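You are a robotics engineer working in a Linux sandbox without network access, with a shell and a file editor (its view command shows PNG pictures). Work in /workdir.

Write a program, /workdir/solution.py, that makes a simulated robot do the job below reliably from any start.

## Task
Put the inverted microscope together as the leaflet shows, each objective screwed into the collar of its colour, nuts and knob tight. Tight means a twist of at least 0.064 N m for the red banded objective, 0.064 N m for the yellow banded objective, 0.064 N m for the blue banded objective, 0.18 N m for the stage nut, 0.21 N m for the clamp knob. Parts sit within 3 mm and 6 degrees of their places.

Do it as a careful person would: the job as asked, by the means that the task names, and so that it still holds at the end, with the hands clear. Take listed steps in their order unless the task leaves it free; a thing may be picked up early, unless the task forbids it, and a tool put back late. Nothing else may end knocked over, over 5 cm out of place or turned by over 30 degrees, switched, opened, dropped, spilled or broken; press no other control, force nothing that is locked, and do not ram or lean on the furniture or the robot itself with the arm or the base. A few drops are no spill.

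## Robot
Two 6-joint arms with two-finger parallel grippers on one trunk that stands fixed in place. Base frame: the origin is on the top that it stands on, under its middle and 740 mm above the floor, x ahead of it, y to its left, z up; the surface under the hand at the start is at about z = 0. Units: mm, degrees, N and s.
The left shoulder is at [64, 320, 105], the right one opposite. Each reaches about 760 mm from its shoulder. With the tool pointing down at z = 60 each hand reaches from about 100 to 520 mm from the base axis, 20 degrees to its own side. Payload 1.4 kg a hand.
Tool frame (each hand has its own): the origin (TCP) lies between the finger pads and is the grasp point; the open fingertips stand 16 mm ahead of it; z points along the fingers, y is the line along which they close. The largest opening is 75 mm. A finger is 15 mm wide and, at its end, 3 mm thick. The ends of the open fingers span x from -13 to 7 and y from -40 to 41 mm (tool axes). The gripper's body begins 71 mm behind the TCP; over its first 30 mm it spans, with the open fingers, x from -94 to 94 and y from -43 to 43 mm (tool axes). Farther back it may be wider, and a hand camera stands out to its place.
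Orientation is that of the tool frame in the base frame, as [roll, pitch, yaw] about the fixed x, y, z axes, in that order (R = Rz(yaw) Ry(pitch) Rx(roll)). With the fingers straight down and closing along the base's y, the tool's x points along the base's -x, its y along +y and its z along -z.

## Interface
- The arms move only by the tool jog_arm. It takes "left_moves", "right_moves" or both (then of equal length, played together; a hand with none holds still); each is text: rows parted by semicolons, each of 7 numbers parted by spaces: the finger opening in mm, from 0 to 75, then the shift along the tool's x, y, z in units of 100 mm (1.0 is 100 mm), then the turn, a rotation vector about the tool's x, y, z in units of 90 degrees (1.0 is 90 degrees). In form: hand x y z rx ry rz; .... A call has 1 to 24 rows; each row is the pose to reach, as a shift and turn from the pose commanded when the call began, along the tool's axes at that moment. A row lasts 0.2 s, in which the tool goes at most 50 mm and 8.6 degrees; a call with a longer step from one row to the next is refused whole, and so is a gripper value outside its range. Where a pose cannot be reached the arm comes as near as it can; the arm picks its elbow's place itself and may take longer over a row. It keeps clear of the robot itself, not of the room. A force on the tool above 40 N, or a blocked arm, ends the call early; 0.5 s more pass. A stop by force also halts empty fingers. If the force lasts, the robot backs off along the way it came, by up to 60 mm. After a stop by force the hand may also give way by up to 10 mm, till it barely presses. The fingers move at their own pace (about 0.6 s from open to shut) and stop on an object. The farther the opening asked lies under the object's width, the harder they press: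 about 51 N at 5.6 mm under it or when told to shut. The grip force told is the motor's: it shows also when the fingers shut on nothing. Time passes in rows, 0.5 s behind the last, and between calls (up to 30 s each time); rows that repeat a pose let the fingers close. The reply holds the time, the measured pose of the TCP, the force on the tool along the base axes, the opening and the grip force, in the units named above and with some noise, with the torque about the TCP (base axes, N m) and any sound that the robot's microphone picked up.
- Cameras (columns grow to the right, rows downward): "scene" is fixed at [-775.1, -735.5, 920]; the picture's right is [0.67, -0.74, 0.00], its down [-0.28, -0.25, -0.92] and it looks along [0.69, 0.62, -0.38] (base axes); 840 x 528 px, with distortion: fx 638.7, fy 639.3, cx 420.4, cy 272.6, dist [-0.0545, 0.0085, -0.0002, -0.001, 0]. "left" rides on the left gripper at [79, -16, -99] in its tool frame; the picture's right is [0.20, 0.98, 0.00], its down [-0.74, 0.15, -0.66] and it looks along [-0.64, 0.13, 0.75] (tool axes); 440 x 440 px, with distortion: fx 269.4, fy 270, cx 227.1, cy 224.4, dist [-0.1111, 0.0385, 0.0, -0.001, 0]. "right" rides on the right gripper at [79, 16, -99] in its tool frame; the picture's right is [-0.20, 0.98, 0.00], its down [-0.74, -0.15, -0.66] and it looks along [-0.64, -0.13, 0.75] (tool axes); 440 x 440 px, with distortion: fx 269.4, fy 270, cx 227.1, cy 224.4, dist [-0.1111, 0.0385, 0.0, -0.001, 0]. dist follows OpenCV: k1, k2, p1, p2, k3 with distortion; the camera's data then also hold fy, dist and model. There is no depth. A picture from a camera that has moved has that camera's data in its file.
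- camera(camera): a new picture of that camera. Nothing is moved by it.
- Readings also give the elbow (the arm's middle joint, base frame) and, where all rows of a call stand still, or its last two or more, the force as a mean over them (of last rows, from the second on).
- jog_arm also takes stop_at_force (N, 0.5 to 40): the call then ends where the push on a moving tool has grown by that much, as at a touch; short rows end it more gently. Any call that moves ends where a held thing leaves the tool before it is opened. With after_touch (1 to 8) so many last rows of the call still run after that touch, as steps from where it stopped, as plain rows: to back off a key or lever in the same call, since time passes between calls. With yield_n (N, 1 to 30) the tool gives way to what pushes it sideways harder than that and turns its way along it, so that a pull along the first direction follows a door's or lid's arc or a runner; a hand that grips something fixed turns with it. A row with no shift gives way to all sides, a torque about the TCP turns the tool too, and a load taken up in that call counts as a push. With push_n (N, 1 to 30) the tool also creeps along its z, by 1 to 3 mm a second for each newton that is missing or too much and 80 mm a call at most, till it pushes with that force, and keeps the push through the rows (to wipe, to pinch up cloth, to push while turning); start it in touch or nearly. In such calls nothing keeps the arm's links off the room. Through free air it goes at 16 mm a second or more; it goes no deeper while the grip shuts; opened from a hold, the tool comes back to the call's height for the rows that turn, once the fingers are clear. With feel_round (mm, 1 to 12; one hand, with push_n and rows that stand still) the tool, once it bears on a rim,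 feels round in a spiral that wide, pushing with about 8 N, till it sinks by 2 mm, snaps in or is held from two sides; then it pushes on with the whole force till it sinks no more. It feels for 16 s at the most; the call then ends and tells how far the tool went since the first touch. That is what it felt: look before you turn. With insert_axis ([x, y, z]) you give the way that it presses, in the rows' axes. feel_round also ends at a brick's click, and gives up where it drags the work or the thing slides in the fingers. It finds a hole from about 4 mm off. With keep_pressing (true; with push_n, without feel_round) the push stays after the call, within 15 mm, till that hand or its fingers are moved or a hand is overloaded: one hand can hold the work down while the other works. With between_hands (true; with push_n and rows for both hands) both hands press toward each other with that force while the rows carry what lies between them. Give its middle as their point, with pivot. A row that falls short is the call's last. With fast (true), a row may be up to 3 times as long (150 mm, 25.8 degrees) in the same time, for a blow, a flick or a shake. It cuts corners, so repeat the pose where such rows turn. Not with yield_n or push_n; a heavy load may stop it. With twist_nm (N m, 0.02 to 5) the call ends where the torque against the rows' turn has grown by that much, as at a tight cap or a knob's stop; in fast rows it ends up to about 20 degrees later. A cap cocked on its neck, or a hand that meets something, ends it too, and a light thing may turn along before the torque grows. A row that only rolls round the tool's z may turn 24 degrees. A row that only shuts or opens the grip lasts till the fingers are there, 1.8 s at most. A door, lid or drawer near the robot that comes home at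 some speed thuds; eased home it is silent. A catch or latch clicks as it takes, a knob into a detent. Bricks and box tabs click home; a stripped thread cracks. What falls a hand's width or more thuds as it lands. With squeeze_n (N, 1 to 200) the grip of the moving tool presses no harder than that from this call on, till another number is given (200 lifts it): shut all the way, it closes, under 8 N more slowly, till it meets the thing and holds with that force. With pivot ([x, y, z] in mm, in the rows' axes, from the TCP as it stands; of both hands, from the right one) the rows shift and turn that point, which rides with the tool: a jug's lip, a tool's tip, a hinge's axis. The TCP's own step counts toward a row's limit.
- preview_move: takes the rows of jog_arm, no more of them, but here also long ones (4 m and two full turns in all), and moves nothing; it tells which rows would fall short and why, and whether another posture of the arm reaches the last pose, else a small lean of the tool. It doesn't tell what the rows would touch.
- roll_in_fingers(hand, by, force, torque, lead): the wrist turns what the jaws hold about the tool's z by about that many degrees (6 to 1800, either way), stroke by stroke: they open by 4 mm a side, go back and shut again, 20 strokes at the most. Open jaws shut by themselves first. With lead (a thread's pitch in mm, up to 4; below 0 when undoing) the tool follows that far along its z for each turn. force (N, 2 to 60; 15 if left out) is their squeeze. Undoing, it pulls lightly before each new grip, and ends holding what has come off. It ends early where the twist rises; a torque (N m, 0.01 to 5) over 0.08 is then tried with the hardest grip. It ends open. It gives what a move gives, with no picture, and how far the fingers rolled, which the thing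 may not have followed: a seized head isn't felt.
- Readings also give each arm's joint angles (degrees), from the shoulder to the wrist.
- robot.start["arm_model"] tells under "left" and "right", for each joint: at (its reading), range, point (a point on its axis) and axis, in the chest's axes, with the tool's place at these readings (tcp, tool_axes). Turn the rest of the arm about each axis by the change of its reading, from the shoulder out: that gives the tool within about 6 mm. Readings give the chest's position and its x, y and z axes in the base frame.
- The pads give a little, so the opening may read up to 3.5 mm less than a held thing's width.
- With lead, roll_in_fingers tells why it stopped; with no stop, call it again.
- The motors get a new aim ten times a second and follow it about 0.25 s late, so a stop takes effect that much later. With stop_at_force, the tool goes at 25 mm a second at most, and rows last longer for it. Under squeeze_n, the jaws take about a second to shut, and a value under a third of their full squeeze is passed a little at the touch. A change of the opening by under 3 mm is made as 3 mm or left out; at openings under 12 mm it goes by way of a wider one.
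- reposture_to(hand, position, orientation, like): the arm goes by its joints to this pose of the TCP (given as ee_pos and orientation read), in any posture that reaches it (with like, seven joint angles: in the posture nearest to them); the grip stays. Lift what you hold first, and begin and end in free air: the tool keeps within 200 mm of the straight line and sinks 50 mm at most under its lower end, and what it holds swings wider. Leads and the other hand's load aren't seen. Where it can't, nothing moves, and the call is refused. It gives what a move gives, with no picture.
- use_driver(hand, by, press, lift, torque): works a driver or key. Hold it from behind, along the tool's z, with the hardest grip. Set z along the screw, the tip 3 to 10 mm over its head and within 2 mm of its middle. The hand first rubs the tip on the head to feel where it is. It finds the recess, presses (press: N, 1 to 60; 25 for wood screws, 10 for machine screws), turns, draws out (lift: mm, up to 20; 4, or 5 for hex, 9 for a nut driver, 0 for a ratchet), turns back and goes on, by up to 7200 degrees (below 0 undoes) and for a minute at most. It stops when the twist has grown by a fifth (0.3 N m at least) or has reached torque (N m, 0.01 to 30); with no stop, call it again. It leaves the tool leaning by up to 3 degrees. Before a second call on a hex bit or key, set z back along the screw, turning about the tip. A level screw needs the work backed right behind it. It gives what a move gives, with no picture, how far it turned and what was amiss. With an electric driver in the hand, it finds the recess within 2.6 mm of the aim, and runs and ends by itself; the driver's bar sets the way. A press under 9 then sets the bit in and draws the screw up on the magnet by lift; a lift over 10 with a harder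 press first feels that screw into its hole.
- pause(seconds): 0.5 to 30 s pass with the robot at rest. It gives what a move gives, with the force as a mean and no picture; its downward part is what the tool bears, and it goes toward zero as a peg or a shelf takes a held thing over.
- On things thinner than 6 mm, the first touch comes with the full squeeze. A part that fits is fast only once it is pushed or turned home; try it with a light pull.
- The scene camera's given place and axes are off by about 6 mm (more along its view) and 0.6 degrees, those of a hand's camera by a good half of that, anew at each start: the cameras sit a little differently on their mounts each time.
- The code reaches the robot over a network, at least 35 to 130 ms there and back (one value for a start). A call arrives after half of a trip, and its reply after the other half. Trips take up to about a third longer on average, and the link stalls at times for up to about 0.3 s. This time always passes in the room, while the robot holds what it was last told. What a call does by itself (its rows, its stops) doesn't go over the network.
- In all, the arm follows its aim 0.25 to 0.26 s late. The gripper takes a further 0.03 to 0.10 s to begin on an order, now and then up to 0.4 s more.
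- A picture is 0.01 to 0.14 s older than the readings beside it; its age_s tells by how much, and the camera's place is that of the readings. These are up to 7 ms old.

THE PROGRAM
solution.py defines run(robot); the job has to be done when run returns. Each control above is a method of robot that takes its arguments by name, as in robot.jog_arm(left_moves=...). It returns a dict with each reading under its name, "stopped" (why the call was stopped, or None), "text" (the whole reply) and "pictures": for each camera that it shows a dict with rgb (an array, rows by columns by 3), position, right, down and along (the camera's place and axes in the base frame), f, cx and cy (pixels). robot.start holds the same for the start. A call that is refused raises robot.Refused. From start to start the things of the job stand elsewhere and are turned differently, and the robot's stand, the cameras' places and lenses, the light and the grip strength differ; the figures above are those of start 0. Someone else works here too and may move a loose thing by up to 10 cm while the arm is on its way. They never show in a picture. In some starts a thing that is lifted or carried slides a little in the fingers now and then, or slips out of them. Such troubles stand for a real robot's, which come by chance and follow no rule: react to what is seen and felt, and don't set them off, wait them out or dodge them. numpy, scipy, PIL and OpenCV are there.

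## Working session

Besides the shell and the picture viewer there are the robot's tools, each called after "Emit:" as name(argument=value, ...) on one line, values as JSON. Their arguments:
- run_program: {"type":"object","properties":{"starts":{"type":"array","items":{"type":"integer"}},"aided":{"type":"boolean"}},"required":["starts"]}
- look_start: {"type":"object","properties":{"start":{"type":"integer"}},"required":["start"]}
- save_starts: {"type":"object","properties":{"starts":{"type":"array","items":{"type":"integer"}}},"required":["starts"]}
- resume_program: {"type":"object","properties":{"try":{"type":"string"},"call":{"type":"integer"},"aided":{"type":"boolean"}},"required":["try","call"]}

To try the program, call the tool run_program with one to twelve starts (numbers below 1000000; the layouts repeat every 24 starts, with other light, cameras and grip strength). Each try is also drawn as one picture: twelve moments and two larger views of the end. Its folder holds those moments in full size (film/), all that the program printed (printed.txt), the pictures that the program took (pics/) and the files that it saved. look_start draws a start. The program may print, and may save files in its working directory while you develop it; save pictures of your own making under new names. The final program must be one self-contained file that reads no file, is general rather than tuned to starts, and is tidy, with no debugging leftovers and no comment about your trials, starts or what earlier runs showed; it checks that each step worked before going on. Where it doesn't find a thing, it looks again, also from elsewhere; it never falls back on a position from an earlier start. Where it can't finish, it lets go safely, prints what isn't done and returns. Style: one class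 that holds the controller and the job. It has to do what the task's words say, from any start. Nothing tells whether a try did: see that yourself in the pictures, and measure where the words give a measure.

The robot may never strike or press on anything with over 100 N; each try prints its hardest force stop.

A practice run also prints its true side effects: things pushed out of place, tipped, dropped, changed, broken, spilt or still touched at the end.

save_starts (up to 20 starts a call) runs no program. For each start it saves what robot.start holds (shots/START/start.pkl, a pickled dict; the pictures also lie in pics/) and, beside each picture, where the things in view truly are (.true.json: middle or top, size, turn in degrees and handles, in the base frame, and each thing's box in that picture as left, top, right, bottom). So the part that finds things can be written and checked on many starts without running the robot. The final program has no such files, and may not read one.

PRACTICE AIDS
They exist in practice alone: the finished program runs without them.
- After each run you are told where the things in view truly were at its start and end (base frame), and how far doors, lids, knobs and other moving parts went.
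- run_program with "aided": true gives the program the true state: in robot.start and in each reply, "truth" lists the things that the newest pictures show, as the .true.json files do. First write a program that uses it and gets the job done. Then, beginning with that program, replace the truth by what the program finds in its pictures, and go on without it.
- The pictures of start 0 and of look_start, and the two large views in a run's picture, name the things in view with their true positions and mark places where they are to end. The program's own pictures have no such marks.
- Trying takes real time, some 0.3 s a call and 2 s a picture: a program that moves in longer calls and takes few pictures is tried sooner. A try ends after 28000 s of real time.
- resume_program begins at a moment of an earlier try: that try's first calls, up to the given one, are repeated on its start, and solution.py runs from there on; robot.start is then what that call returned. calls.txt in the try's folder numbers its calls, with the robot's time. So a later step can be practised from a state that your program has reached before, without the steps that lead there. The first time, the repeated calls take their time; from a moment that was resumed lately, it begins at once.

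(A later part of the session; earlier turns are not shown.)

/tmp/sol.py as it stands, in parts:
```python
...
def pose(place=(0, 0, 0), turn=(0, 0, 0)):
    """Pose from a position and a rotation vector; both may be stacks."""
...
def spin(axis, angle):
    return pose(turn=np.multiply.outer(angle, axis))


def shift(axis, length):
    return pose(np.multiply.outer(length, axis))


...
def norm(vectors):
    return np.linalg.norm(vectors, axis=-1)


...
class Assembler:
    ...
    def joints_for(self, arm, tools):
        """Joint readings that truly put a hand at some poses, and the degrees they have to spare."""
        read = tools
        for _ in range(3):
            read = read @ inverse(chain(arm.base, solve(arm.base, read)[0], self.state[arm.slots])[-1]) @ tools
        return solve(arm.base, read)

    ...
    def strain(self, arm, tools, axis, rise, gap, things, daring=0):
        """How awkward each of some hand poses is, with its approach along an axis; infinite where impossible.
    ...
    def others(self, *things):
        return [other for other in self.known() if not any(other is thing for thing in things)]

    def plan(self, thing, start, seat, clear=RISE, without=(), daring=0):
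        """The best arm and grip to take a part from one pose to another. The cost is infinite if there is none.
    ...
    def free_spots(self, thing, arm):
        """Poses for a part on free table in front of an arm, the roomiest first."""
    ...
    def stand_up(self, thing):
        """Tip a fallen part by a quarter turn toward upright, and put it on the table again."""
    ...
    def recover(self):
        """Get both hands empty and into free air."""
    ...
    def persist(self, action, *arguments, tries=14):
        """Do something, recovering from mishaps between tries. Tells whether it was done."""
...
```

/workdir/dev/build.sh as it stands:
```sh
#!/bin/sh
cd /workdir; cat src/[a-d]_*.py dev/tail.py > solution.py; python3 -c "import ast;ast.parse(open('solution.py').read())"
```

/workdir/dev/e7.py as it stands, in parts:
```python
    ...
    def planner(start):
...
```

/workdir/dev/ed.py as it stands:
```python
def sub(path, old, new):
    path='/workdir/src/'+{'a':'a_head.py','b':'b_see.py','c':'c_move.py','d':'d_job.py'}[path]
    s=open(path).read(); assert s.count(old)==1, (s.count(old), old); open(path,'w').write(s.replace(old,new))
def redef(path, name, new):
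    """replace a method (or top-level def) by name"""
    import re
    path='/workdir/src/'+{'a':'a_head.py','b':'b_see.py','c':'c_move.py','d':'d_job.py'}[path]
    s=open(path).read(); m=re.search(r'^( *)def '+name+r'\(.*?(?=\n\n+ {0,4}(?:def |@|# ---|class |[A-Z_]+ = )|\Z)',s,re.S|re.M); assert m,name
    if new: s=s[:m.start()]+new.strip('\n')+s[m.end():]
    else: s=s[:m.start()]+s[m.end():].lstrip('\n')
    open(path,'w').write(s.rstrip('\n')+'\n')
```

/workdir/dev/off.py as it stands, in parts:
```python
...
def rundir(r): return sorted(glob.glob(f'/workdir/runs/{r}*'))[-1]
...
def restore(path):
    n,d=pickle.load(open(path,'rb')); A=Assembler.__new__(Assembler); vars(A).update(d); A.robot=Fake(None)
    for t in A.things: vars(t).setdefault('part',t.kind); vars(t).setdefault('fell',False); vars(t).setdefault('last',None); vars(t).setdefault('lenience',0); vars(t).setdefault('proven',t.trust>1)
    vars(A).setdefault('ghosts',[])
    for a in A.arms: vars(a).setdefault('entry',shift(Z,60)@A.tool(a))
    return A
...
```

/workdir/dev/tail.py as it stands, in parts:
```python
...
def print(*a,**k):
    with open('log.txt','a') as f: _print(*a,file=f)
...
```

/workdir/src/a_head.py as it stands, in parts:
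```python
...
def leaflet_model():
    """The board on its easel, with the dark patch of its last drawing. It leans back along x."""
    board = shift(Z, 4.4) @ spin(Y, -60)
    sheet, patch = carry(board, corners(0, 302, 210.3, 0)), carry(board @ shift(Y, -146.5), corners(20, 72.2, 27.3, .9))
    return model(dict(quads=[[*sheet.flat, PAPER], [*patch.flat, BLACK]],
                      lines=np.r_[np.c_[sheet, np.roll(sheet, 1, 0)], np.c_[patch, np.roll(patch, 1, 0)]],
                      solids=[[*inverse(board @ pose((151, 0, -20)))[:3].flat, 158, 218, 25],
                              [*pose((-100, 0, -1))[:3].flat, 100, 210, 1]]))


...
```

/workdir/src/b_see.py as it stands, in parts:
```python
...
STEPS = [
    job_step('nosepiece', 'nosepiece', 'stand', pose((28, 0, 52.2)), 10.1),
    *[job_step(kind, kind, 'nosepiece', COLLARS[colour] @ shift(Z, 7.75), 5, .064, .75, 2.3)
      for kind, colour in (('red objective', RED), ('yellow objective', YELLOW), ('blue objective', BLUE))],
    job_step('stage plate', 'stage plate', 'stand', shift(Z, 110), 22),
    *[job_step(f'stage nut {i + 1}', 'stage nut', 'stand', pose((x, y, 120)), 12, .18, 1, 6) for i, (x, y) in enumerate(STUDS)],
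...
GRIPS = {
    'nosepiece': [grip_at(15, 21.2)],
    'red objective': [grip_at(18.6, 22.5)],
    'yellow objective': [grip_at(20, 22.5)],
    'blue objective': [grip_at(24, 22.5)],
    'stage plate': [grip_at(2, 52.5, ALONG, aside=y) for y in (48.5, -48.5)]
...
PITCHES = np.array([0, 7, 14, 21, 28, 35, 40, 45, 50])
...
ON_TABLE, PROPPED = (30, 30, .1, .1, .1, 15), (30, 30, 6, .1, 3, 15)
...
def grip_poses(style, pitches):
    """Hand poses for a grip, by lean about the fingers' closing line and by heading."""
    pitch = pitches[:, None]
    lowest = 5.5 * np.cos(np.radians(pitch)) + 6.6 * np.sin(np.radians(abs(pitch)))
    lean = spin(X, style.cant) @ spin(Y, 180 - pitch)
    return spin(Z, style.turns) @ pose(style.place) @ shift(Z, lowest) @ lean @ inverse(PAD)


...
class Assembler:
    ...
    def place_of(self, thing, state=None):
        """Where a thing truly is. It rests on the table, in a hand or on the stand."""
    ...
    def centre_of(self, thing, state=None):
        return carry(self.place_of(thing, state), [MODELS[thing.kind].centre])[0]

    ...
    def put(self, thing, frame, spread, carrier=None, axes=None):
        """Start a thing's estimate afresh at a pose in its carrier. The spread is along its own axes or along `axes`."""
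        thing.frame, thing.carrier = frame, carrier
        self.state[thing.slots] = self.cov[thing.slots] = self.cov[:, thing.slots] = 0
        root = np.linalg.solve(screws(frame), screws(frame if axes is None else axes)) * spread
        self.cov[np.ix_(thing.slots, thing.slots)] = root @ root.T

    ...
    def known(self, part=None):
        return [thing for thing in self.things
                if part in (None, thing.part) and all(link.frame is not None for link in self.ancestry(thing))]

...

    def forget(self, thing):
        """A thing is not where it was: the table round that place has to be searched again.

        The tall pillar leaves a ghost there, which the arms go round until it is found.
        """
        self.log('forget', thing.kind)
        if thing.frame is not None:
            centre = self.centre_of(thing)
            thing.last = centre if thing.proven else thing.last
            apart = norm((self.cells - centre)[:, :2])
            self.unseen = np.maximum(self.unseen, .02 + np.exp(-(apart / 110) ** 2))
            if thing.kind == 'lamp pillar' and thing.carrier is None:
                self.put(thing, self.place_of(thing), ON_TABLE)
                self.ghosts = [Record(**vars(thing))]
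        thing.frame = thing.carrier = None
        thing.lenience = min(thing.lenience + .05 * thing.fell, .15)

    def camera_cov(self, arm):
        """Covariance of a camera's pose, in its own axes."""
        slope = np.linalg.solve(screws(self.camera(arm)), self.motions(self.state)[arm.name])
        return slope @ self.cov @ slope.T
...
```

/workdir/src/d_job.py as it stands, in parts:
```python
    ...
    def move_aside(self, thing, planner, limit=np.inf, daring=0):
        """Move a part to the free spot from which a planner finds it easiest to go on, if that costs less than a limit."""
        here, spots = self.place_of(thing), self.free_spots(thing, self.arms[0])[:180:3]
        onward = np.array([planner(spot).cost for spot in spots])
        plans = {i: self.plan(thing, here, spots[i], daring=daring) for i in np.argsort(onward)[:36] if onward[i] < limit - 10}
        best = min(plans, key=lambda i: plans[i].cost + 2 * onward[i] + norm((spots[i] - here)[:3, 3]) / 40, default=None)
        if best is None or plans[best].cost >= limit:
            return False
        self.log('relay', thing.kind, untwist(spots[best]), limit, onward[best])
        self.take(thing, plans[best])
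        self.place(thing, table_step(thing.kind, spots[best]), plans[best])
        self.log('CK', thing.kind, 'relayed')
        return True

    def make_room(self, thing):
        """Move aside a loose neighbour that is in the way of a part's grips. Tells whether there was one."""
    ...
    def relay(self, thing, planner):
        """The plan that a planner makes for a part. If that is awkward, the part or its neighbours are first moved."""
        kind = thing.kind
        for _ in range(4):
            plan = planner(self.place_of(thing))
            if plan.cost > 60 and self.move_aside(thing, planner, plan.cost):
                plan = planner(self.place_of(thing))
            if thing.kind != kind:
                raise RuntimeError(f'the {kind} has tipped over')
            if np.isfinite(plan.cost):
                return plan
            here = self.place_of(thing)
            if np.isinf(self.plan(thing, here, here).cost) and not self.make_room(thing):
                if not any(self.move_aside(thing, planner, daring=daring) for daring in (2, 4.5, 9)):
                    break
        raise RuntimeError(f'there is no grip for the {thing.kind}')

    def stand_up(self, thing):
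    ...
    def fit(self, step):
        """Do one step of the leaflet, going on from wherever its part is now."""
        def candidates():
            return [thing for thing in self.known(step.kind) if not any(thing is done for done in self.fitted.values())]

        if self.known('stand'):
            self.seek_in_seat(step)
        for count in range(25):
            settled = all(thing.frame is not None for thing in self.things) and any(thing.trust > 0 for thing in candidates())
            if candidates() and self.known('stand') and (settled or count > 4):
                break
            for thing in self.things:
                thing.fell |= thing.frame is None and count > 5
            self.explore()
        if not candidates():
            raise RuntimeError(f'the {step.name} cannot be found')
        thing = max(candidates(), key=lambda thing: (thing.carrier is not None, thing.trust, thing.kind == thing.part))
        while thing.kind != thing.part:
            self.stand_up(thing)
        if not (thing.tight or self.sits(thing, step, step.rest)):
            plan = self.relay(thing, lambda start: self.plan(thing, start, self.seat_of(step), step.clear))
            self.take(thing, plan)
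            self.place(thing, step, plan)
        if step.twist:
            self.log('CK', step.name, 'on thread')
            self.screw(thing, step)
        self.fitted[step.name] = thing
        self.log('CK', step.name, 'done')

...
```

View /workdir/v/a.png

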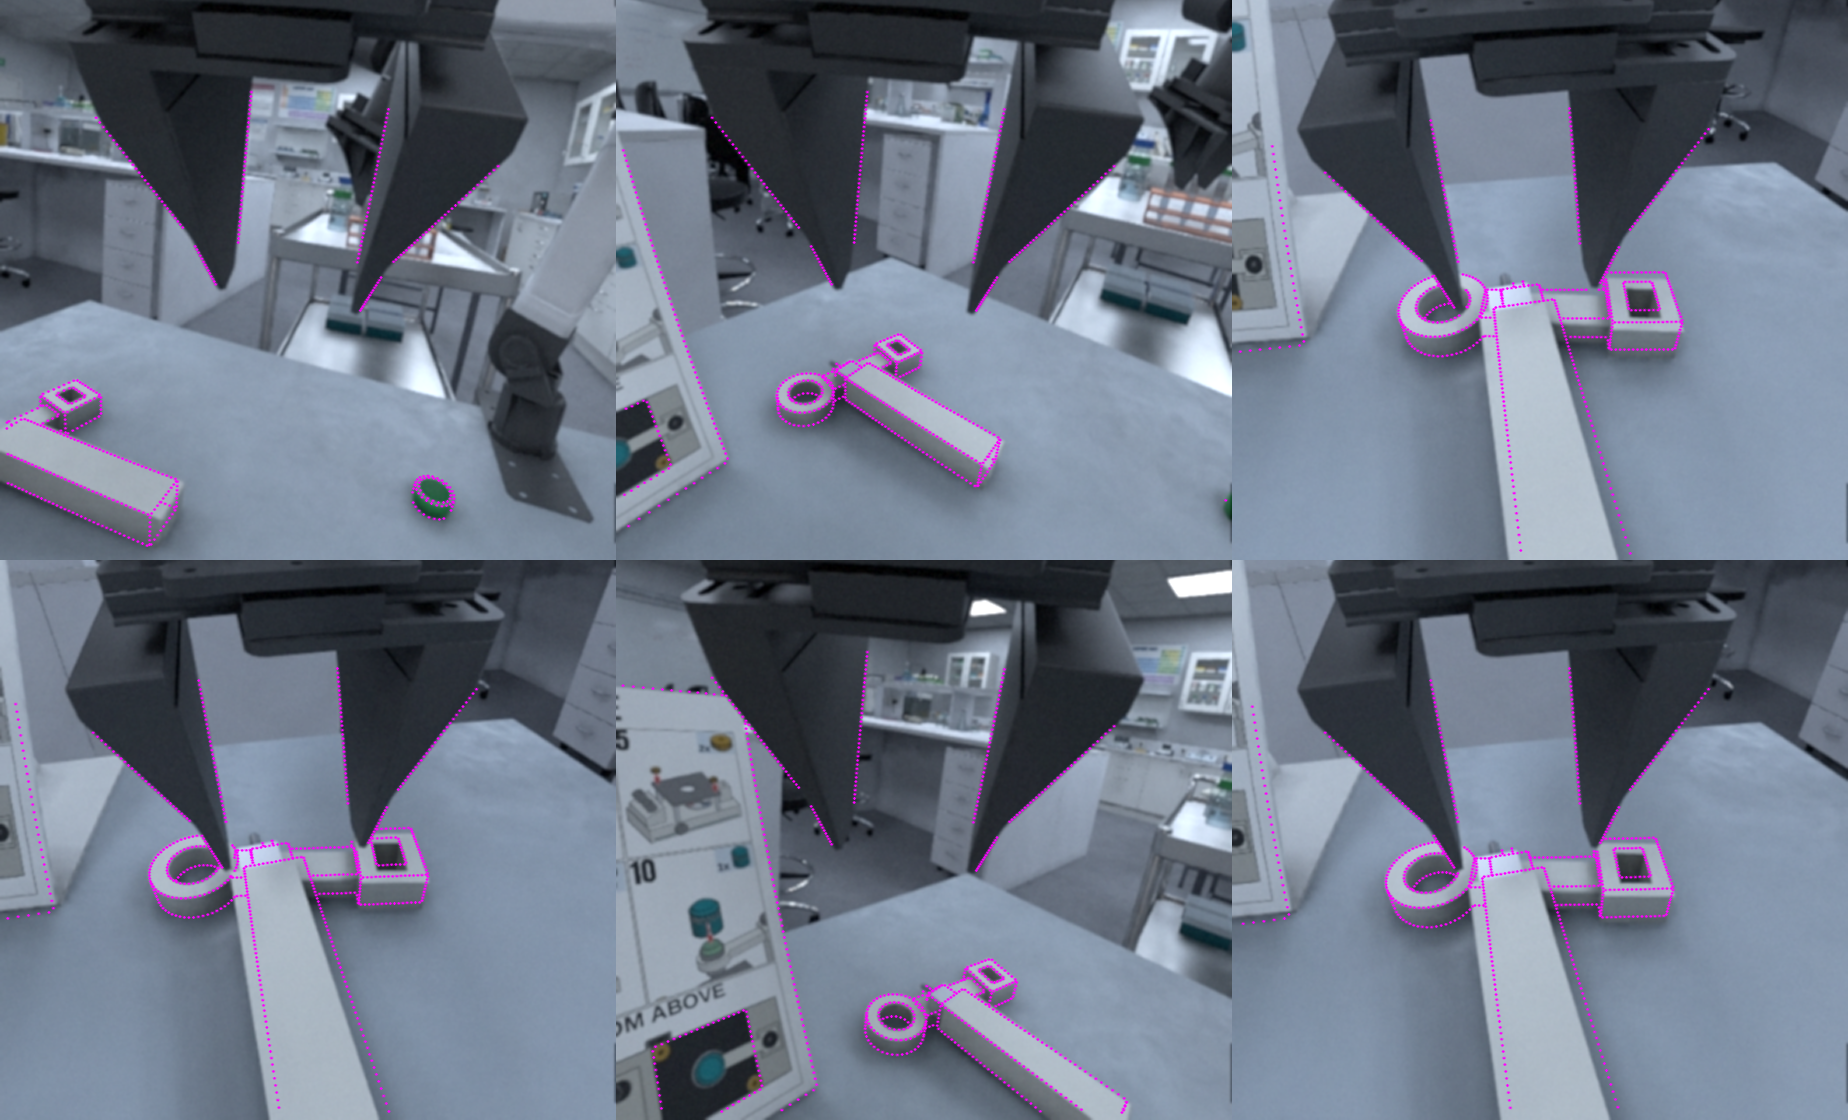

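```bash
cd /workdir/dev; cat > w4.py <<'E'
from off import *
r='051_start73'
A=restore(f'{rundir(r)}/ck/896.pkl')
th=[t for t in A.known('eyepiece') if t.carrier is None][0]
class Took(Exception): pass
def take(thing,p): raise Took(thing.kind,round(float(p.cost)),p.arm.name,p.style.skew,p.style.cant,np.round(p.style.place),p.pitch,p.style.width)
A.take=take
t=time.process_time()
try: A.stand_up(th)
except (Took,RuntimeError) as e: print(e,round(time.process_time()-t,1),flush=True)
E
(ulimit -v 2500000; timeout 400 python3 w4.py); cat go5.py; cat resume.txt; ls script.py
```

```text
there is no grip for the eyepiece on its side 80.4
A.recover()
A.persist(A.fit, [s for s in STEPS if s.name not in A.fitted][0], tries=4)
/workdir/runs/046_start22/ck/310.pkl /workdir/dev/go6.py
ls: cannot access 'script.py': No such file or directory
```

```bash
cd /workdir/dev; cat > w5.py <<'E'
from off import *
r='051_start73'
A=restore(f'{rundir(r)}/ck/896.pkl')
th=[t for t in A.known('eyepiece') if t.carrier is None][0]
here=A.place_of(th); oth=A.others(th); arm=A.arms[0]
for style in GRIPS[th.kind]:
    if style.handicap!=40: continue
    grips=grip_poses(style,PITCHES); tools=here@spin(Z,style.skew)@grips
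    poses=shift(Z,np.array([0,.3,1])*66)@tools[...,None,:,:]
    j,sp=A.joints_for(arm,poses); rr=A.room(arm,j,style.gap,oth,-8); room=rr.min(-1); ok=sp.min(-1)>2
    room=np.minimum(room.min(-1),room[...,-1]-6)
    print(np.round(style.place),style.turns,style.width,style.cant,'reach',ok.ravel().astype(int),'room',room.ravel().round(1))
for d in (9,12,15): 
    p=A.plan(th,here,here,daring=d); print(d,p.cost)
    spots=A.free_spots(th,arm)[:180:6]; print([round(float(A.plan(th,here,s,daring=d).cost),0) if np.isfinite(A.plan(th,here,s,daring=d).cost) else None for s in spots[:12]])
E
(ulimit -v 2500000; timeout 400 python3 w5.py)
```

```text
[29.  0.  6.] [0] 22.6 0 reach [0 0 0 0 0 0 0 0 0] room [-51.3 -48.8 -51.8 -51.7 -56.5 -57.9 -56.3 -55.5 -55.7]
[29.  0.  7.] [0] 22.6 18 reach [0 0 0 0 0 0 0 0 0] room [-51.3 -51.2 -48.4 -49.3 -50.6 -51.  -50.6 -49.6 -43.8]
[29.  0.  7.] [0] 22.6 -18 reach [1 1 0 0 0 0 0 0 0] room [-52.  -49.9 -55.7 -58.  -51.8 -52.5 -51.1 -53.  -54. ]
[-29.   0.   6.] [180] 22.6 0 reach [0 0 0 0 0 0 0 0 0] room [-52.5 -48.6 -47.5 -35.5 -28.2 -18.2 -12.2  -9.   -8.3]
[-29.   0.   7.] [180] 22.6 18 reach [0 0 1 1 1 1 1 1 1] room [-52.5 -53.  -51.  -39.9 -29.8 -18.8 -12.4  -9.5  -7. ]
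[-29.   0.   7.] [180] 22.6 -18 reach [0 0 0 0 0 0 0 0 0] room [-43.4 -40.2 -36.7 -33.1 -29.5 -21.9 -17.4 -16.9 -19.8]
[14.  0.  6.] [0] 29.7 0 reach [0 0 0 0 0 0 0 0 0] room [-50.3 -50.4 -50.9 -56.3 -57.4 -54.4 -53.1 -52.7 -53.3]
[14.  0.  8.] [0] 29.7 18 reach [0 0 0 0 0 0 0 0 0] room [-49.9 -48.7 -51.1 -52.8 -52.3 -52.4 -52.9 -51.6 -44.7]
[14.  0.  8.] [0] 29.7 -18 reach [1 1 0 0 0 0 0 0 0] room [-52.7 -55.8 -53.4 -55.7 -52.5 -50.6 -53.3 -55.  -55.6]
[-14.   0.   6.] [180] 29.7 0 reach [0 0 0 0 0 0 0 0 0] room [-53.1 -52.1 -48.7 -47.4 -36.4 -29.  -23.7 -21.5 -19.3]
[-14.   0.   8.] [180] 29.7 18 reach [0 0 1 1 1 1 1 1 1] room [-53.9 -51.  -49.6 -47.3 -37.2 -29.1 -25.9 -22.6 -19.2]
[-14.   0.   8.] [180] 29.7 -18 reach [0 0 0 0 0 0 0 0 0] room [-46.9 -44.2 -41.2 -38.1 -34.9 -31.8 -24.6 -24.9 -26.2]
9 inf
[None, None, None, None, None, None, None, None, None, None, None, None]
12 inf
[78.0, None, None, None, None, 80.0, None, None, None, None, None, None]
15 inf
[None, None, 78.0, None, 74.0, None, 76.0, None, None, None, None, None]
```

```bash
cd /workdir/dev; cat > fix11.py <<'E'
from ed import *
sub('d','''        """Move a part to the free spot from which a planner finds it easiest to go on, if that costs less than a limit."""''',
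'''        """Move a part to the free spot from which a planner finds it easiest to go on, if that costs less than a limit.

        For a part that takes daring to get at, any free spot will do.
        """''')
sub('d',"onward = np.array([planner(spot).cost for spot in spots])","onward = np.array([min(planner(spot).cost, 200 if daring else np.inf) for spot in spots])")
E
python3 fix11.py; (ulimit -v 2500000; timeout 400 python3 w4.py)
cat > go7.py <<'E'
A.recover()
for step in [s for s in STEPS if s.name not in A.fitted][:1]:
    A.persist(A.fit, step, tries=7)
E
printf '%s\n' "/workdir/runs/051_start63/ck/466.pkl /workdir/dev/go7.py" "/workdir/runs/051_start81/ck/846.pkl /workdir/dev/go7.py" "/workdir/runs/051_start73/ck/783.pkl /workdir/dev/go7.py" > resume.txt; ls ../runs/051_start63/ck/466.pkl ../runs/051_start81/ck/846.pkl ../runs/051_start73/ck/783.pkl; sh build.sh; sed -n 464,468p ../runs/051_start63/calls.txt | cut -c1-120;  sed -n 845,848p ../runs/051_start81/calls.txt | cut -c1-120
```

```text
there is no grip for the eyepiece on its side 77.5
../runs/051_start63/ck/466.pkl
../runs/051_start73/ck/783.pkl
../runs/051_start81/ck/846.pkl
464 1066.3 s jog_arm
465 1068.0 s jog_arm
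466 1068.2 s camera
467 1073.9 s jog_arm
468 1076.1 s jog_arm
845 1802.0 s jog_arm
846 1802.0 s camera
847 1804.5 s jog_arm
848 1806.7 s jog_arm
```

```bash
cd /workdir/dev; cat > w6.py <<'E'
from off import *
r='051_start73'
A=restore(f'{rundir(r)}/ck/896.pkl')
th=[t for t in A.known('eyepiece') if t.carrier is None][0]
here=A.place_of(th); oth=A.others(th); arm=A.arms[0]
style=[s for s in GRIPS[th.kind] if s.handicap==40][4]; grips=grip_poses(style,PITCHES)
for d in (4.5,9,10,12): print(d,A.strain(arm,here@grips,here[:3,2],66,style.gap,oth,d).ravel())
spots=A.free_spots(th,arm)[:180:3]
g=A.strain(arm,spots@grips[:,0,None],Z,66,style.width+10,oth); print(np.isfinite(g).sum(1))
poses=shift(Z,np.array([0,.3,1])*66)@(spots@grips[-1,0])[:,None]
j,sp=A.joints_for(arm,poses); print(sp.min(-1).round()); print(A.room(arm,j,32,oth,-8)[:3,0].round())
poses=shift(Z,np.array([0,.3,1])*66)@(here@grips[-1,0])
j,sp=A.joints_for(arm,poses); print(j,A.room(arm,j,style.gap,oth,-8))
E
(ulimit -v 2500000; timeout 400 python3 w6.py)
```

```text
4.5 [inf inf inf inf inf inf inf inf inf]
9 [  inf   inf   inf   inf   inf   inf   inf   inf 29.65]
10 [  inf   inf   inf   inf   inf   inf   inf   inf 22.97]
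12 [  inf   inf   inf   inf   inf   inf   inf 25.06 17.63]
[17 24 29 31 30 31 29 29  0]
[ 36.  39. -33. -46.  17.  35. -58. -61. -59.  41. -12. -49.  30.  33.  35.  47. -55. -45.  27. -10. -59.  39. -58. -63.  -1.  12. -40. -47.  22.  -3.  21. -60.  41. -38. -59.
 -51.  -2. -22.   9.   3.  40. -59. -59.  38.  42. -13. -61.  41. -49.  41.  40.  20. -60.  40. -26. -56. -59.  39.  39.  37.]
[[ 75.  -1.  80. 563. 404. 940.]
 [ 82.  -1.  80. 580. 395. 940.]
 [ 82.  -4.  80. 331.  14. 940.]]
[[ 35.28  48.96  67.51  43.48 -48.12  84.4 ]
 [ 35.27  47.95  64.76  47.23 -48.11  84.38]
 [ 35.25  46.97  55.98  56.95 -48.1   84.32]] [[ -7.    -0.66  74.3  620.5  867.31 940.  ]
 [ -5.22  19.14  76.24 609.81 872.75 940.  ]
 [  0.23  65.34  78.09 579.49 878.52 940.  ]]
```

```bash
cd /workdir/dev; python3 - <<'E'
from ed import *
sub('a',"158, 218, 25]","158, 213, 25]")
E
(ulimit -v 2500000; timeout 400 python3 w4.py); sh build.sh
```

```text
there is no grip for the eyepiece on its side 79.1
```

```bash
cd /workdir/dev; cat >> w6.py <<'E'
th=[t for t in A.known('eyepiece') if t.carrier is None][0]
for s in spots[:20]: 
    p=A.plan(th,here,s,daring=9); print(round(p.cost,1) if np.isfinite(p.cost) else None,end=' ')
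print(A.plan(th,here,here).cost, A.make_room(th))
E
(ulimit -v 2500000; timeout 400 python3 w6.py); grep -n "daring" ../src/d_job.py
```

```text
4.5 [  inf   inf   inf   inf   inf   inf   inf   inf 42.36]
9 [  inf   inf   inf   inf   inf   inf   inf   inf 16.62]
10 [  inf   inf   inf   inf   inf   inf   inf 27.52 15.58]
12 [  inf   inf   inf   inf   inf   inf   inf 18.63 14.21]
[24 27 30 32 29 27 25 25  0]
[-64. -22.  40.  25. -59. -55. -10.  46.  19.  45. -12. -61. -38.  41. -59.  27.  -1. -63. -58. -56. -22. -59.  32. -59.  41.  38.  42. -64.  -2.  36.  34.  37. -49.  40.  37.
 -61.  37.  51. -53.  30. -25. -57.  39. -22. -46. -40. -36. -59.  45.  39. -60. -33. -44.  25.  17. -39.  44. -60.  -3. -20.]
[[ 82. -18.  67. 102. 423. 940.]
 [ 82.  -1.  80. 425. 404. 940.]
 [ 69.  -1.  80. 590. 243. 940.]]
[[ 35.28  48.96  67.51  43.48 -48.12  84.4 ]
 [ 35.27  47.95  64.76  47.23 -48.11  84.38]
 [ 35.25  46.97  55.98  56.95 -48.1   84.32]] [[ -3.28  -0.66  74.3  620.5  867.31 940.  ]
 [ -0.22  19.14  76.24 609.81 872.75 940.  ]
 [  5.23  65.34  78.09 579.49 878.52 940.  ]]
None None None None None None None None None None None None None None None None None None None None inf False
4:    def strain(self, arm, tools, axis, rise, gap, things, daring=0):
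7:        The margins round things are cut by `daring`.
13:            room[spare > 2] = self.room(arm, joints[spare > 2], gap, things, -8).min(-1) + daring
21:    def plan(self, thing, start, seat, clear=RISE, without=(), daring=0):
33:                taking = self.strain(arm, start @ skew @ grips, start[:3, 2], rise, style.gap, others, daring)
345:    def move_aside(self, thing, planner, limit=np.inf, daring=0):
348:        For a part that takes daring to get at, any free spot will do.
351:        onward = np.array([min(planner(spot).cost, 200 if daring else np.inf) for spot in spots])
352:        plans = {i: self.plan(thing, here, spots[i], daring=daring) for i in np.argsort(onward)[:36] if onward[i] < limit - 10}
391:                if not any(self.move_aside(thing, planner, daring=daring) for daring in (2, 4.5, 9)):
```

```bash
cd /workdir/dev; python3 - <<'E'
from ed import *
sub('d',"for daring in (2, 4.5, 9)","for daring in (2, 4.5, 11)")
E
(ulimit -v 2500000; timeout 400 python3 w4.py); sh build.sh
```

```text
relay eyepiece on its side [351.14 -80.61   0.     0.     0.    50.6 ] inf 19.71
('eyepiece on its side', 82, 'left', 0, 18, array([-29.,   0.,   7.]), np.int64(45), 22.6) 79.2
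```

Emit:
resume_program(try="051_start73", call=783)

```text
start 73: the program ran to its end; ended at 2202 s after 139 calls; force stops 0; side effects: none; picture: runs/052_start73/film.png
truly, at the start (base frame, mm): microscope stand middle [336.0, 305.0, 66.0], turned -79.0 degrees; nosepiece middle [139.0, 532.0, 13.0], turned -116.0 degrees; stage plate middle [223.0, 2.0, 5.0], turned -76.0 degrees; dish ring middle [330.0, 556.0, 9.0], turned -88.0 degrees; culture dish middle [313.0, -176.0, 7.0], turned -77.0 degrees; lamp arm middle [450.0, -73.0, 11.0], turned -84.0 degrees; condenser middle [445.0, 525.0, 24.0], turned -90.0 degrees; light filter middle [93.0, -78.0, 7.0], turned -92.0 degrees; lamp housing middle [447.0, 596.0, 25.0], turned -104.0 degrees; eyepiece middle [234.0, 592.0, 27.0], turned -98.0 degrees; eyecup middle [303.0, 633.0, 10.0], turned -117.0 degrees; eyepiece middle [535.0, 581.0, 27.0], turned -86.0 degrees; eyecup middle [386.0, 727.0, 10.0], turned -119.0 degrees; red banded objective middle [250.0, 499.0, 17.0], turned -114.0 degrees; yellow banded objective middle [150.0, 633.0, 20.0], turned -118.0 degrees; blue banded objective middle [195.0, 697.0, 23.0], turned -91.0 degrees
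truly, at the end (base frame, mm): microscope stand middle [335.0, 305.0, 66.0], turned -79.0 degrees; nosepiece middle [343.0, 269.0, 65.0], turned -81.0 degrees; stage plate middle [337.0, 296.0, 115.0], turned -79.0 degrees; dish ring middle [337.0, 295.0, 122.0], turned -121.0 degrees; culture dish middle [336.0, 295.0, 132.0], turned -16.0 degrees; lamp pillar middle [359.0, 187.0, 141.0], turned -79.0 degrees; lamp arm middle [347.0, 246.0, 206.0], turned -79.0 degrees; lamp housing middle [338.0, 298.0, 235.0], turned -138.0 degrees; eyepiece middle [341.0, 442.0, 126.0], turned -92.0 degrees; eyecup middle [303.0, 633.0, 10.0], turned -117.0 degrees; eyepiece middle [279.0, 429.0, 126.0], turned 44.0 degrees; eyecup middle [386.0, 727.0, 10.0], turned -119.0 degrees; stage nut middle [289.0, 218.0, 127.0], turned -95.0 degrees; stage nut middle [385.0, 375.0, 127.0], turned -89.0 degrees; clamp knob middle [359.0, 187.0, 225.0], turned 169.0 degrees; tube cap middle [272.0, -679.0, 227.0], turned -22.0 degrees
real time 940 cpu 417
```

Emit:
resume_program(try="051_start63", call=466)

```text
start 63: the program ran to its end; ended at 1342 s after 93 calls; force stops 0; side effects: none; picture: runs/053_start63/film.png
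truly, at the start (base frame, mm): microscope stand middle [341.0, 306.0, 66.0], turned -86.0 degrees; nosepiece middle [150.0, 446.0, 13.0], turned -58.0 degrees; stage plate middle [197.0, 48.0, 5.0], turned -90.0 degrees; culture dish middle [227.0, -137.0, 7.0], turned -89.0 degrees; lamp pillar middle [309.0, -79.0, 91.0], turned -86.0 degrees; lamp arm middle [495.0, -61.0, 11.0], turned -108.0 degrees; condenser middle [431.0, 501.0, 24.0], turned -84.0 degrees; light filter middle [162.0, -168.0, 7.0], turned -87.0 degrees; lamp housing middle [516.0, 582.0, 25.0], turned -122.0 degrees; eyepiece middle [449.0, 637.0, 27.0], turned -94.0 degrees; eyecup middle [283.0, 515.0, 10.0], turned -71.0 degrees; eyepiece middle [544.0, 681.0, 27.0], turned -124.0 degrees; eyecup middle [276.0, 746.0, 10.0], turned -69.0 degrees; red banded objective middle [174.0, 617.0, 17.0], turned -118.0 degrees; yellow banded objective middle [261.0, 624.0, 20.0], turned -52.0 degrees; blue banded objective middle [130.0, 563.0, 23.0], turned -92.0 degrees
truly, at the end (base frame, mm): microscope stand middle [341.0, 306.0, 66.0], turned -86.0 degrees; nosepiece middle [344.0, 269.0, 65.0], turned -88.0 degrees; stage plate middle [342.0, 297.0, 115.0], turned -85.0 degrees; dish ring middle [342.0, 296.0, 122.0], turned -45.0 degrees; culture dish middle [342.0, 296.0, 132.0], turned -23.0 degrees; lamp pillar middle [429.0, -58.0, 20.0], turned -175.0 degrees; lamp arm middle [502.0, -64.0, 11.0], turned -101.0 degrees; condenser middle [431.0, 501.0, 24.0], turned -84.0 degrees; lamp housing middle [516.0, 582.0, 25.0], turned -122.0 degrees; eyepiece middle [449.0, 637.0, 27.0], turned -94.0 degrees; eyecup middle [283.0, 515.0, 10.0], turned -71.0 degrees; eyepiece middle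 [544.0, 681.0, 27.0], turned -124.0 degrees; eyecup middle [276.0, 746.0, 10.0], turned -69.0 degrees; stage nut middle [399.0, 369.0, 127.0], turned -129.0 degrees; stage nut middle [285.0, 225.0, 127.0], turned -96.0 degrees; clamp knob middle [325.0, 630.0, 8.0], turned -70.0 degrees
real time 383 cpu 158
```

```bash
cd /workdir; grep -v "travel" runs/053_start63/log.txt | grep -v "^END" | cut -c1-210 | head -90; grep -E "CK|plan|gripped" runs/052_start73/log.txt | cut -c1-160
```

```text
resumed ['/workdir/runs/051_start63/ck/466.pkl', '/workdir/dev/go7.py']
[472 1078s] look left 165/183 s7 knob85 housing73 eyepiece77 eyepiece74 eyecup77
[474 1082s] look left 226/258 s2 knob85 housing74 eyepiece76 eyepiece73 eyecup78
[477 1091s] look left 52/95 s4 arm43 filter66
[479 1096s] look left 75/120 s6 arm49
[481 1102s] look left 175/248 s6 plate75 arm47
[483 1109s] look left 221/258 s10 knob87 condenser75 housing78 eyepiece72 eyepiece71 eyecup78 eyecup77
[485 1113s] look left 35/38 s2 eyecup81
[487 1120s] look left 284/323 s4 knob86 condenser78 housing80 eyepiece75 eyepiece71 eyecup84
[487 1120s] FOUND lamp pillar on its side 0.67 [681.   455.36   0.    -8.85] ['lamp pillar on its side 0.56', 'lamp pillar on its side 0.67']
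[487 1120s] CK TROUBLE there is no grip for the lamp pillar on its side
Trouble: there is no grip for the lamp pillar on its side.
[491 1147s] look left 228/261 s3 knob77 condenser83 housing77 eyepiece75 eyepiece73
[493 1150s] look left 169/195 s2 housing75 eyepiece75 eyepiece73
[495 1153s] look left 211/268 s4 plate67 nut43 condenser81 housing78 eyepiece71 eyepiece73
[497 1157s] look left 167/190 s2 housing78 eyepiece75 eyepiece70
[499 1160s] look left 362/432 s6 plate58 nut60 ring90 knob79 condenser70 housing76 eyepiece73 eyepiece72 eyecup64
[499 1160s] CK TROUBLE there is no grip for the lamp pillar on its side
Trouble: there is no grip for the lamp pillar on its side.
[503 1182s] look left 74/84 s2 condenser87 housing71
[505 1185s] look left 166/208 s4 plate80 nut56 ring73 arm58
[507 1189s] look left 185/210 s1 condenser82 housing75 eyepiece72 eyepiece73
[509 1192s] look left 80/96 s2 plate84 nut61
[511 1195s] look left 8/9 s1 []
[511 1195s] CK TROUBLE there is no grip for the lamp pillar on its side
Trouble: there is no grip for the lamp pillar on its side.
[515 1216s] look left 160/185 s4 housing75 eyepiece74 eyepiece73
[517 1220s] look left 30/37 s0 housing67
[519 1223s] look left 77/88 s2 housing77 eyepiece60
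[521 1227s] look left 144/206 s2 plate78 nut43 ring84 arm51
[523 1231s] look left 150/180 s3 housing68 eyepiece74 eyepiece72
[523 1231s] CK TROUBLE there is no grip for the lamp pillar on its side
Trouble: there is no grip for the lamp pillar on its side.
[527 1252s] look left 0/0 s0 []
[529 1255s] look left 0/0 s0 []
[531 1257s] look left 21/29 s0 housing62
[533 1261s] look left 223/254 s5 nut68 condenser78 housing77 eyepiece75 eyepiece65
[535 1265s] look left 0/0 s0 []
[535 1265s] CK TROUBLE there is no grip for the lamp pillar on its side
Trouble: there is no grip for the lamp pillar on its side.
[539 1285s] look left 0/0 s0 []
[541 1289s] look left 174/192 s2 condenser86 housing79 eyepiece77 eyepiece72
[543 1293s] look left 56/63 s0 housing74
[545 1296s] look left 212/245 s2 condenser89 housing75 eyepiece74 eyepiece72
[547 1300s] look left 295/360 s4 plate77 nut61 ring67 condenser73 housing77 eyepiece67
[547 1300s] CK TROUBLE there is no grip for the lamp pillar on its side
Trouble: there is no grip for the lamp pillar on its side.
[551 1322s] look left 152/179 s1 housing74 eyepiece72 eyepiece74
[553 1324s] look left 144/163 s1 housing76 eyepiece74 eyepiece74
[555 1328s] look left 193/239 s2 pillar~32 housing78 eyepiece76 eyepiece73
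[555 1328s] forget lamp pillar on its side
[557 1334s] look left 158/176 s3 housing77 eyepiece76 eyepiece72
[557 1334s] FOUND lamp pillar on its side 0.67 [644.21 459.84   0.55 179.33] ['lamp pillar on its side 0.67', 'lamp pillar on its side 0.46', 'lamp pillar on its edge 0.46']
[559 1342s] look left 0/0 s0 []
[559 1342s] CK TROUBLE there is no grip for the lamp pillar on its side
Trouble: there is no grip for the lamp pillar on its side.
[799 1757s] plan eyepiece on its side left cost 84.07 pitch 45 width 22.6 skew 0 [ 34.  47.  68.  43. -43.  83.]
[802 1791s] CK TROUBLE the eyepiece on its side is not where it was
[811 1812s] plan eyepiece on its side left cost 98.86 pitch 45 width 22.6 skew 0 [ 33.  45.  74.  37. -40.  77.]
[813 1845s] CK TROUBLE the eyepiece on its side is not where it was
[841 1954s] plan eyepiece on its side left cost 92.18 pitch 45 width 22.6 skew 0 [ 34.  48.  68.  43. -42.  83.]
[847 1994s] gripped 21.4 22.6 [-0.61 -0.75 -0.34 -0.01  0.19 -0.69] 58.6
[855 2015s] CK eyepiece on its side brought
[862 2028s] CK eyepiece on its side relayed
[862 2028s] plan eyepiece on its side right cost 19.16 pitch 45 width 29.7 skew 0 [ 42.  -1. 140.  -3.   9.  -9.]
[862 2028s] CK TROUBLE there is no free way for the arm
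[865 2062s] plan eyepiece on its side right cost 19.16 pitch 45 width 29.7 skew 0 [ 42.  -1. 140.  -3.   9.  -9.]
[881 2108s] gripped 28.4 29.7 [ 0.45  1.09 -0.03 -0.08  0.2   0.02] 57.2
[886 2120s] CK eyepiece brought
[893 2132s] CK eyepiece tipped
[893 2132s] plan eyepiece left cost 19.49 pitch 35 width 29.7 skew 0 [-53.  21. 102.  24.   2.  -3.]
[902 2158s] gripped 28.6 29.7 [ 0.78 -0.73 -1.01 -0.01  0.17 -0.38] 58.1
[908 2181s] CK eyepiece 2 brought
[922 2202s] CK eyepiece 2 done
```

```bash
cd /workdir/dev; cat > fix12.py <<'E'
from ed import *
sub('a',"[*pose((-100, 0, -1))[:3].flat, 100, 210, 1]]","[*pose((-110, 0, -15))[:3].flat, 90, 201, 15]]")
redef('b','forget','''
    def forget(self, thing):
        """A thing is not where it was: the table round that place, and where it surely was last, has to be searched again.

        The tall pillar leaves a ghost, which the arms go round until it is found.
        A fallen part may lie in clutter, so each time it is given up it is judged more leniently.
        """
        self.log('forget', thing.kind)
        places = [thing.last] * (thing.last is not None)
        if thing.frame is not None:
            places.append(self.centre_of(thing))
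            thing.last = places[-1] if thing.proven else thing.last
            if thing.kind == 'lamp pillar' and thing.carrier is None:
                self.put(thing, self.place_of(thing), ON_TABLE)
                self.ghosts = [Record(**vars(thing))]
        for place in places:
            self.unseen = np.maximum(self.unseen, .02 + np.exp(-(norm((self.cells - place)[:, :2]) / 110) ** 2))
        thing.frame = thing.carrier = None
        thing.lenience = min(thing.lenience + .05 * thing.fell, .15)
''')
sub('d',"""                thing.fell |= thing.frame is None and count > 5
""","""                if thing.frame is None and count > 5 and not thing.fell:
                    self.forget(thing)
                    thing.fell = True
""")
sub('d',"""                    break
        raise RuntimeError(f'there is no grip for the {thing.kind}')""","""                    break
        if thing.trust < 1:
            self.forget(thing)
        raise RuntimeError(f'there is no grip for the {thing.kind}')""")
E
python3 fix12.py; grep -n -A22 "def forget" ../src/b_see.py; (ulimit -v 2500000; timeout 400 python3 w4.py); sh build.sh; sed -n '/^\[862 2028s\] CK eyepiece on its side relayed/,+12p' ../runs/052_start73/log.txt | cut -c1-200
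```

```text
621:    def forget(self, thing):
622-        """A thing is not where it was: the table round that place, and where it surely was last, has to be searched again.
623-
624-        The tall pillar leaves a ghost, which the arms go round until it is found.
625-        A fallen part may lie in clutter, so each time it is given up it is judged more leniently.
626-        """
627-        self.log('forget', thing.kind)
628-        places = [thing.last] * (thing.last is not None)
629-        if thing.frame is not None:
630-            places.append(self.centre_of(thing))
631-            thing.last = places[-1] if thing.proven else thing.last
632-            if thing.kind == 'lamp pillar' and thing.carrier is None:
633-                self.put(thing, self.place_of(thing), ON_TABLE)
634-                self.ghosts = [Record(**vars(thing))]
635-        for place in places:
636-            self.unseen = np.maximum(self.unseen, .02 + np.exp(-(norm((self.cells - place)[:, :2]) / 110) ** 2))
637-        thing.frame = thing.carrier = None
638-        thing.lenience = min(thing.lenience + .05 * thing.fell, .15)
639-
640-    def camera_cov(self, arm):
641-        """Covariance of a camera's pose, in its own axes."""
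642-        slope = np.linalg.solve(screws(self.camera(arm)), self.motions(self.state)[arm.name])
643-        return slope @ self.cov @ slope.T
relay eyepiece on its side [351.14 -80.61   0.     0.     0.    50.6 ] inf 19.71
('eyepiece on its side', 82, 'left', 0, 18, array([-29.,   0.,   7.]), np.int64(45), 22.6) 78.5
[862 2028s] CK eyepiece on its side relayed
[862 2028s] plan eyepiece on its side right cost 19.16 pitch 45 width 29.7 skew 0 [ 42.  -1. 140.  -3.   9.  -9.]
[862 2028s] CK TROUBLE there is no free way for the arm
Trouble: there is no free way for the arm.
[865 2062s] plan eyepiece on its side right cost 19.16 pitch 45 width 29.7 skew 0 [ 42.  -1. 140.  -3.   9.  -9.]
[865 2062s] travel left [[-41.  10. 103.  44. -32.  80.] [-37.   6. 104.  49. -41. 109.] [-12.   0.  87.  45. -43.  94.] [ 94. -13.  93.  80.   2.  -1.]] 138 [32.75 80.  ] 20
[869 2078s] travel right [[-30. -13.  94.  77.   0.  -0.] [ 48.  40.  54.  83.   5. -58.]] 1 [80.   48.36] 20
[871 2083s] look right 88/114 s6 eyepiece~68
[871 2083s] travel right [[ 49.  40.  55.  82.   5. -57.] [ 49.  21.  78.  70.   5. -29.]] 1 [44.25 64.9 ] 20
[873 2090s] look right 169/197 s5 nosepiece49 eyepiece~78
[873 2090s] travel right [[ 49.  22.  78.  70.   5. -30.] [ 49.  15.  88.  55. -10.  30.]] 1 [62.95 59.51] 20
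[875 2094s] look right 117/156 s3 eyepiece~72
[875 2094s] travel right [[ 49.  15.  88.  55. -10.  30.] [ 46. -12. 132.  11.   6.  -2.]] 1 [58.99 32.89] 20
```

Emit:
resume_program(try="051_start63", call=466)

```text
start 63: the program ran to its end; ended at 1303 s after 98 calls; force stops 0; side effects: none; picture: runs/054_start63/film.png
truly, at the start (base frame, mm): microscope stand middle [341.0, 306.0, 66.0], turned -86.0 degrees; nosepiece middle [150.0, 446.0, 13.0], turned -58.0 degrees; stage plate middle [197.0, 48.0, 5.0], turned -90.0 degrees; culture dish middle [227.0, -137.0, 7.0], turned -89.0 degrees; lamp pillar middle [309.0, -79.0, 91.0], turned -86.0 degrees; lamp arm middle [495.0, -61.0, 11.0], turned -108.0 degrees; condenser middle [431.0, 501.0, 24.0], turned -84.0 degrees; light filter middle [162.0, -168.0, 7.0], turned -87.0 degrees; lamp housing middle [516.0, 582.0, 25.0], turned -122.0 degrees; eyepiece middle [449.0, 637.0, 27.0], turned -94.0 degrees; eyecup middle [283.0, 515.0, 10.0], turned -71.0 degrees; eyepiece middle [544.0, 681.0, 27.0], turned -124.0 degrees; eyecup middle [276.0, 746.0, 10.0], turned -69.0 degrees; red banded objective middle [174.0, 617.0, 17.0], turned -118.0 degrees; yellow banded objective middle [261.0, 624.0, 20.0], turned -52.0 degrees; blue banded objective middle [130.0, 563.0, 23.0], turned -92.0 degrees
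truly, at the end (base frame, mm): microscope stand middle [341.0, 306.0, 66.0], turned -86.0 degrees; nosepiece middle [344.0, 269.0, 65.0], turned -88.0 degrees; stage plate middle [342.0, 297.0, 115.0], turned -85.0 degrees; dish ring middle [342.0, 296.0, 122.0], turned -45.0 degrees; culture dish middle [342.0, 296.0, 132.0], turned -23.0 degrees; lamp pillar middle [351.0, 185.0, 141.0], turned 94.0 degrees; lamp arm middle [502.0, -64.0, 11.0], turned -101.0 degrees; condenser middle [431.0, 501.0, 24.0], turned -84.0 degrees; lamp housing middle [516.0, 582.0, 25.0], turned -122.0 degrees; eyepiece middle [449.0, 637.0, 27.0], turned -94.0 degrees; eyecup middle [283.0, 515.0, 10.0], turned -71.0 degrees; eyepiece middle [544.0, 681.0, 27.0], turned -124.0 degrees; eyecup middle [276.0, 746.0, 10.0], turned -69.0 degrees; stage nut middle [399.0, 369.0, 127.0], turned -129.0 degrees; stage nut middle [285.0, 225.0, 127.0], turned -96.0 degrees; clamp knob middle [325.0, 630.0, 8.0], turned -70.0 degrees
real time 386 cpu 58
```

```bash
cd /workdir; sed -n '/CK eyecup 1 brought/,/CK eyecup 2 done/p' runs/051_start66/log.txt | grep -vE "travel|far |slip" | cut -c1-190; for d in runs/05[01]_start*; do echo "$d $(sed -n '/CK eyecup 1 brought/,$p' $d/log.txt | grep -E 'inspected' | sed -E 's/.*inspected \[ *([-0-9.]+) +([-0-9.]+) +([-0-9.]+).*/\3/' | tr '\n' ' ') | $(sed -n '/CK eyecup 1 brought/,$p' $d/log.txt | grep -E 'seen' | sed -E 's/.*seen \[ *([-0-9.]+) +([-0-9.]+) +([-0-9.]+).*/\3/' | tr '\n' ' ')"; done
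```

```text
[776 1635s] CK eyecup 1 brought
[778 1637s] look left 382/457 s3 nut47 eyepiece71 eyepiece73 eyecup82 eyecup82
[778 1637s] lined [ 0.99 -1.23 17.37 -0.54 -0.09 -0.  ]
[779 1640s]   above [ 0.59  0.84 12.36 -0.36 -0.27 -0.  ] [1.9 1.2 0.4]
[780 1642s] pecked [0. 0. 0.] [ 0.39  0.65  7.54  0.54  0.35 -0.  ] [0.3 2.5 4.7]
[781 1643s] pressed [ 0.91  1.03  1.6  -0.01 -0.17 -0.  ] [-2.4 -1.4  0.2] [ 0.34  2.05  0.38 -0.31  0.49  0.03]
[782 1645s] pressed [ 0.17  0.39 -0.89  0.12 -0.   -0.  ] [-1.3  1.4  6.7] [ 1.25  2.53  1.03 -0.36  0.58  0.12]
[783 1645s] look left 389/494 s7 plate80 nut58 eyepiece54 eyepiece69 eyecup81 eyecup82
[783 1645s] seen [-0.11 -0.48 -0.04  0.15 -0.13 -0.  ]
[787 1650s] look left 79/89 s2 eyecup82
[787 1650s] inspected [-0.   -0.27 -0.15  0.08 -0.05  0.  ] 0.82
[787 1650s] CK eyecup 1 done
[787 1650s] plan eyecup left cost 26.9 pitch 40 width 7 skew 0 [60. 28. 97. 13.  0. -1.]
[789 1654s] look left 89/92 s2 eyecup86
[791 1658s] look left 98/102 s0 eyecup81
[793 1662s] gripped 4.1 7 [ 1.92 -0.55 -1.14  0.19  0.48  0.07] 28.6
[795 1664s] look left 91/94 s0 eyecup86
[795 1664s] in hand [ 1.2  -0.18 -0.43  1.24  1.71 -1.13] 4.1 [-0.3  0.7 -1.4]
[797 1669s] look left 365/413 s9 eyepiece70 eyepiece73 eyecup80 eyecup89
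[797 1669s] CK eyecup 2 brought
[799 1672s] look left 333/379 s3 eyepiece72 eyepiece71 eyecup83 eyecup86
[799 1672s] lined [ 0.55 -2.27 14.85 -0.39 -0.23  0.  ]
[800 1674s]   above [ 0.93 -0.45 11.76 -0.35 -0.32  0.  ] [ 0.2  0.2 -0.2]
[801 1676s] pecked [0. 0. 0.] [-0.62  0.76  7.62  0.29 -0.03 -0.  ] [-1.2  1.1  5.5]
[802 1677s] pressed [-2.08  0.54  4.97  0.31  0.74 -0.  ] [-2.4  2.3  9.2] [ 4.56 -0.27  1.04 -0.1   0.92  0.17]
[803 1677s] look left 315/381 s23 eyepiece72 eyepiece70 eyecup80 eyecup73
[803 1677s] seen [-0.63 -0.4   7.39  0.59 -4.08 -0.  ]
[804 1681s] pressed [-0.72  0.64  0.64 -0.23  0.1  -0.  ] [-0.4  2.3  2.8] [ 4.3  -0.88 -0.9   0.08  0.93  0.01]
[805 1683s] pressed [-0.73  0.69  0.08  0.16  0.59 -0.  ] [-1.4  1.6  5.7] [ 6.35 -0.62 -0.07  0.15  1.53 -0.1 ]
[806 1683s] look left 300/359 s9 eyepiece69 eyepiece66 eyecup78 eyecup83
[806 1683s] seen [ 0.69 -0.1   1.5   1.98 -6.07  0.  ]
[810 1688s] look left 51/95 s3 eyecup54
[810 1688s] inspected [ 0.05 -0.14  0.25  0.33 -0.19  0.  ] 0.54
[810 1688s] CK eyecup 2 done
runs/050_start44 -0.41 -0.69  | -0.23 3.36 -0.05 
runs/050_start45 -0.79 -0.66  | 7.67 -0.35 -0.48 
runs/050_start46 -0.67 -0.68  | 3.52 -0.78 -0.32 
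runs/050_start47 -0.1 -0.64  | 0.96 7.85 2.8 -0.28 
runs/050_start59 -0.53 -0.57  | -0.2 0.99 
runs/050_start61 -0.08 -0.13  | 0.16 -0.24 
runs/050_start70 -0.48 -0.64  | -0.15 8.44 0.48 
runs/050_start74 -0.41 -0.58  | -0.3 7.83 -1.56 
runs/050_start75 -0.51 -0.51  | 7.94 7.09 -0.56 8.01 7.76 -0.02 
runs/050_start76 -0.61 -0.63  | 0.42 -0.17 
runs/050_start77 -0.55 -0.8  | 2.85 -0.28 3.49 -0.04 
runs/050_start78 -0.58 -0.59  | 7.7 7.46 0.95 8.87 8.37 1.21 
runs/051_start62 -0.65 -0.65  | 8.04 7.75 -0.04 -0.28 
runs/051_start63  | 
runs/051_start64 -0.68 -0.68  | 5.91 -0. 1.49 
runs/051_start65 -0.5 -0.7  | -0.12 1.47 
runs/051_start66 -0.15 0.25  | -0.04 7.39 1.5 
runs/051_start72 -0.58 -0.86  | 7.8 0.47 7.51 0.6 
runs/051_start73  | 
runs/051_start79 -0.58 -0.29  | 7.85 6.35 -0.4 8.46 9.66 10.26 10.13 10.15 8.85 6.18 3.04 
runs/051_start80 -0.33 -0.63  | 0.26 -0.32 
runs/051_start81  | 
runs/051_start82 -0.71 -0.6  | 2.04 1.21 7.27 -0.07 
runs/051_start84 -0.2 -0.71  | 0.47 7.82 7.27 -0.76 
```

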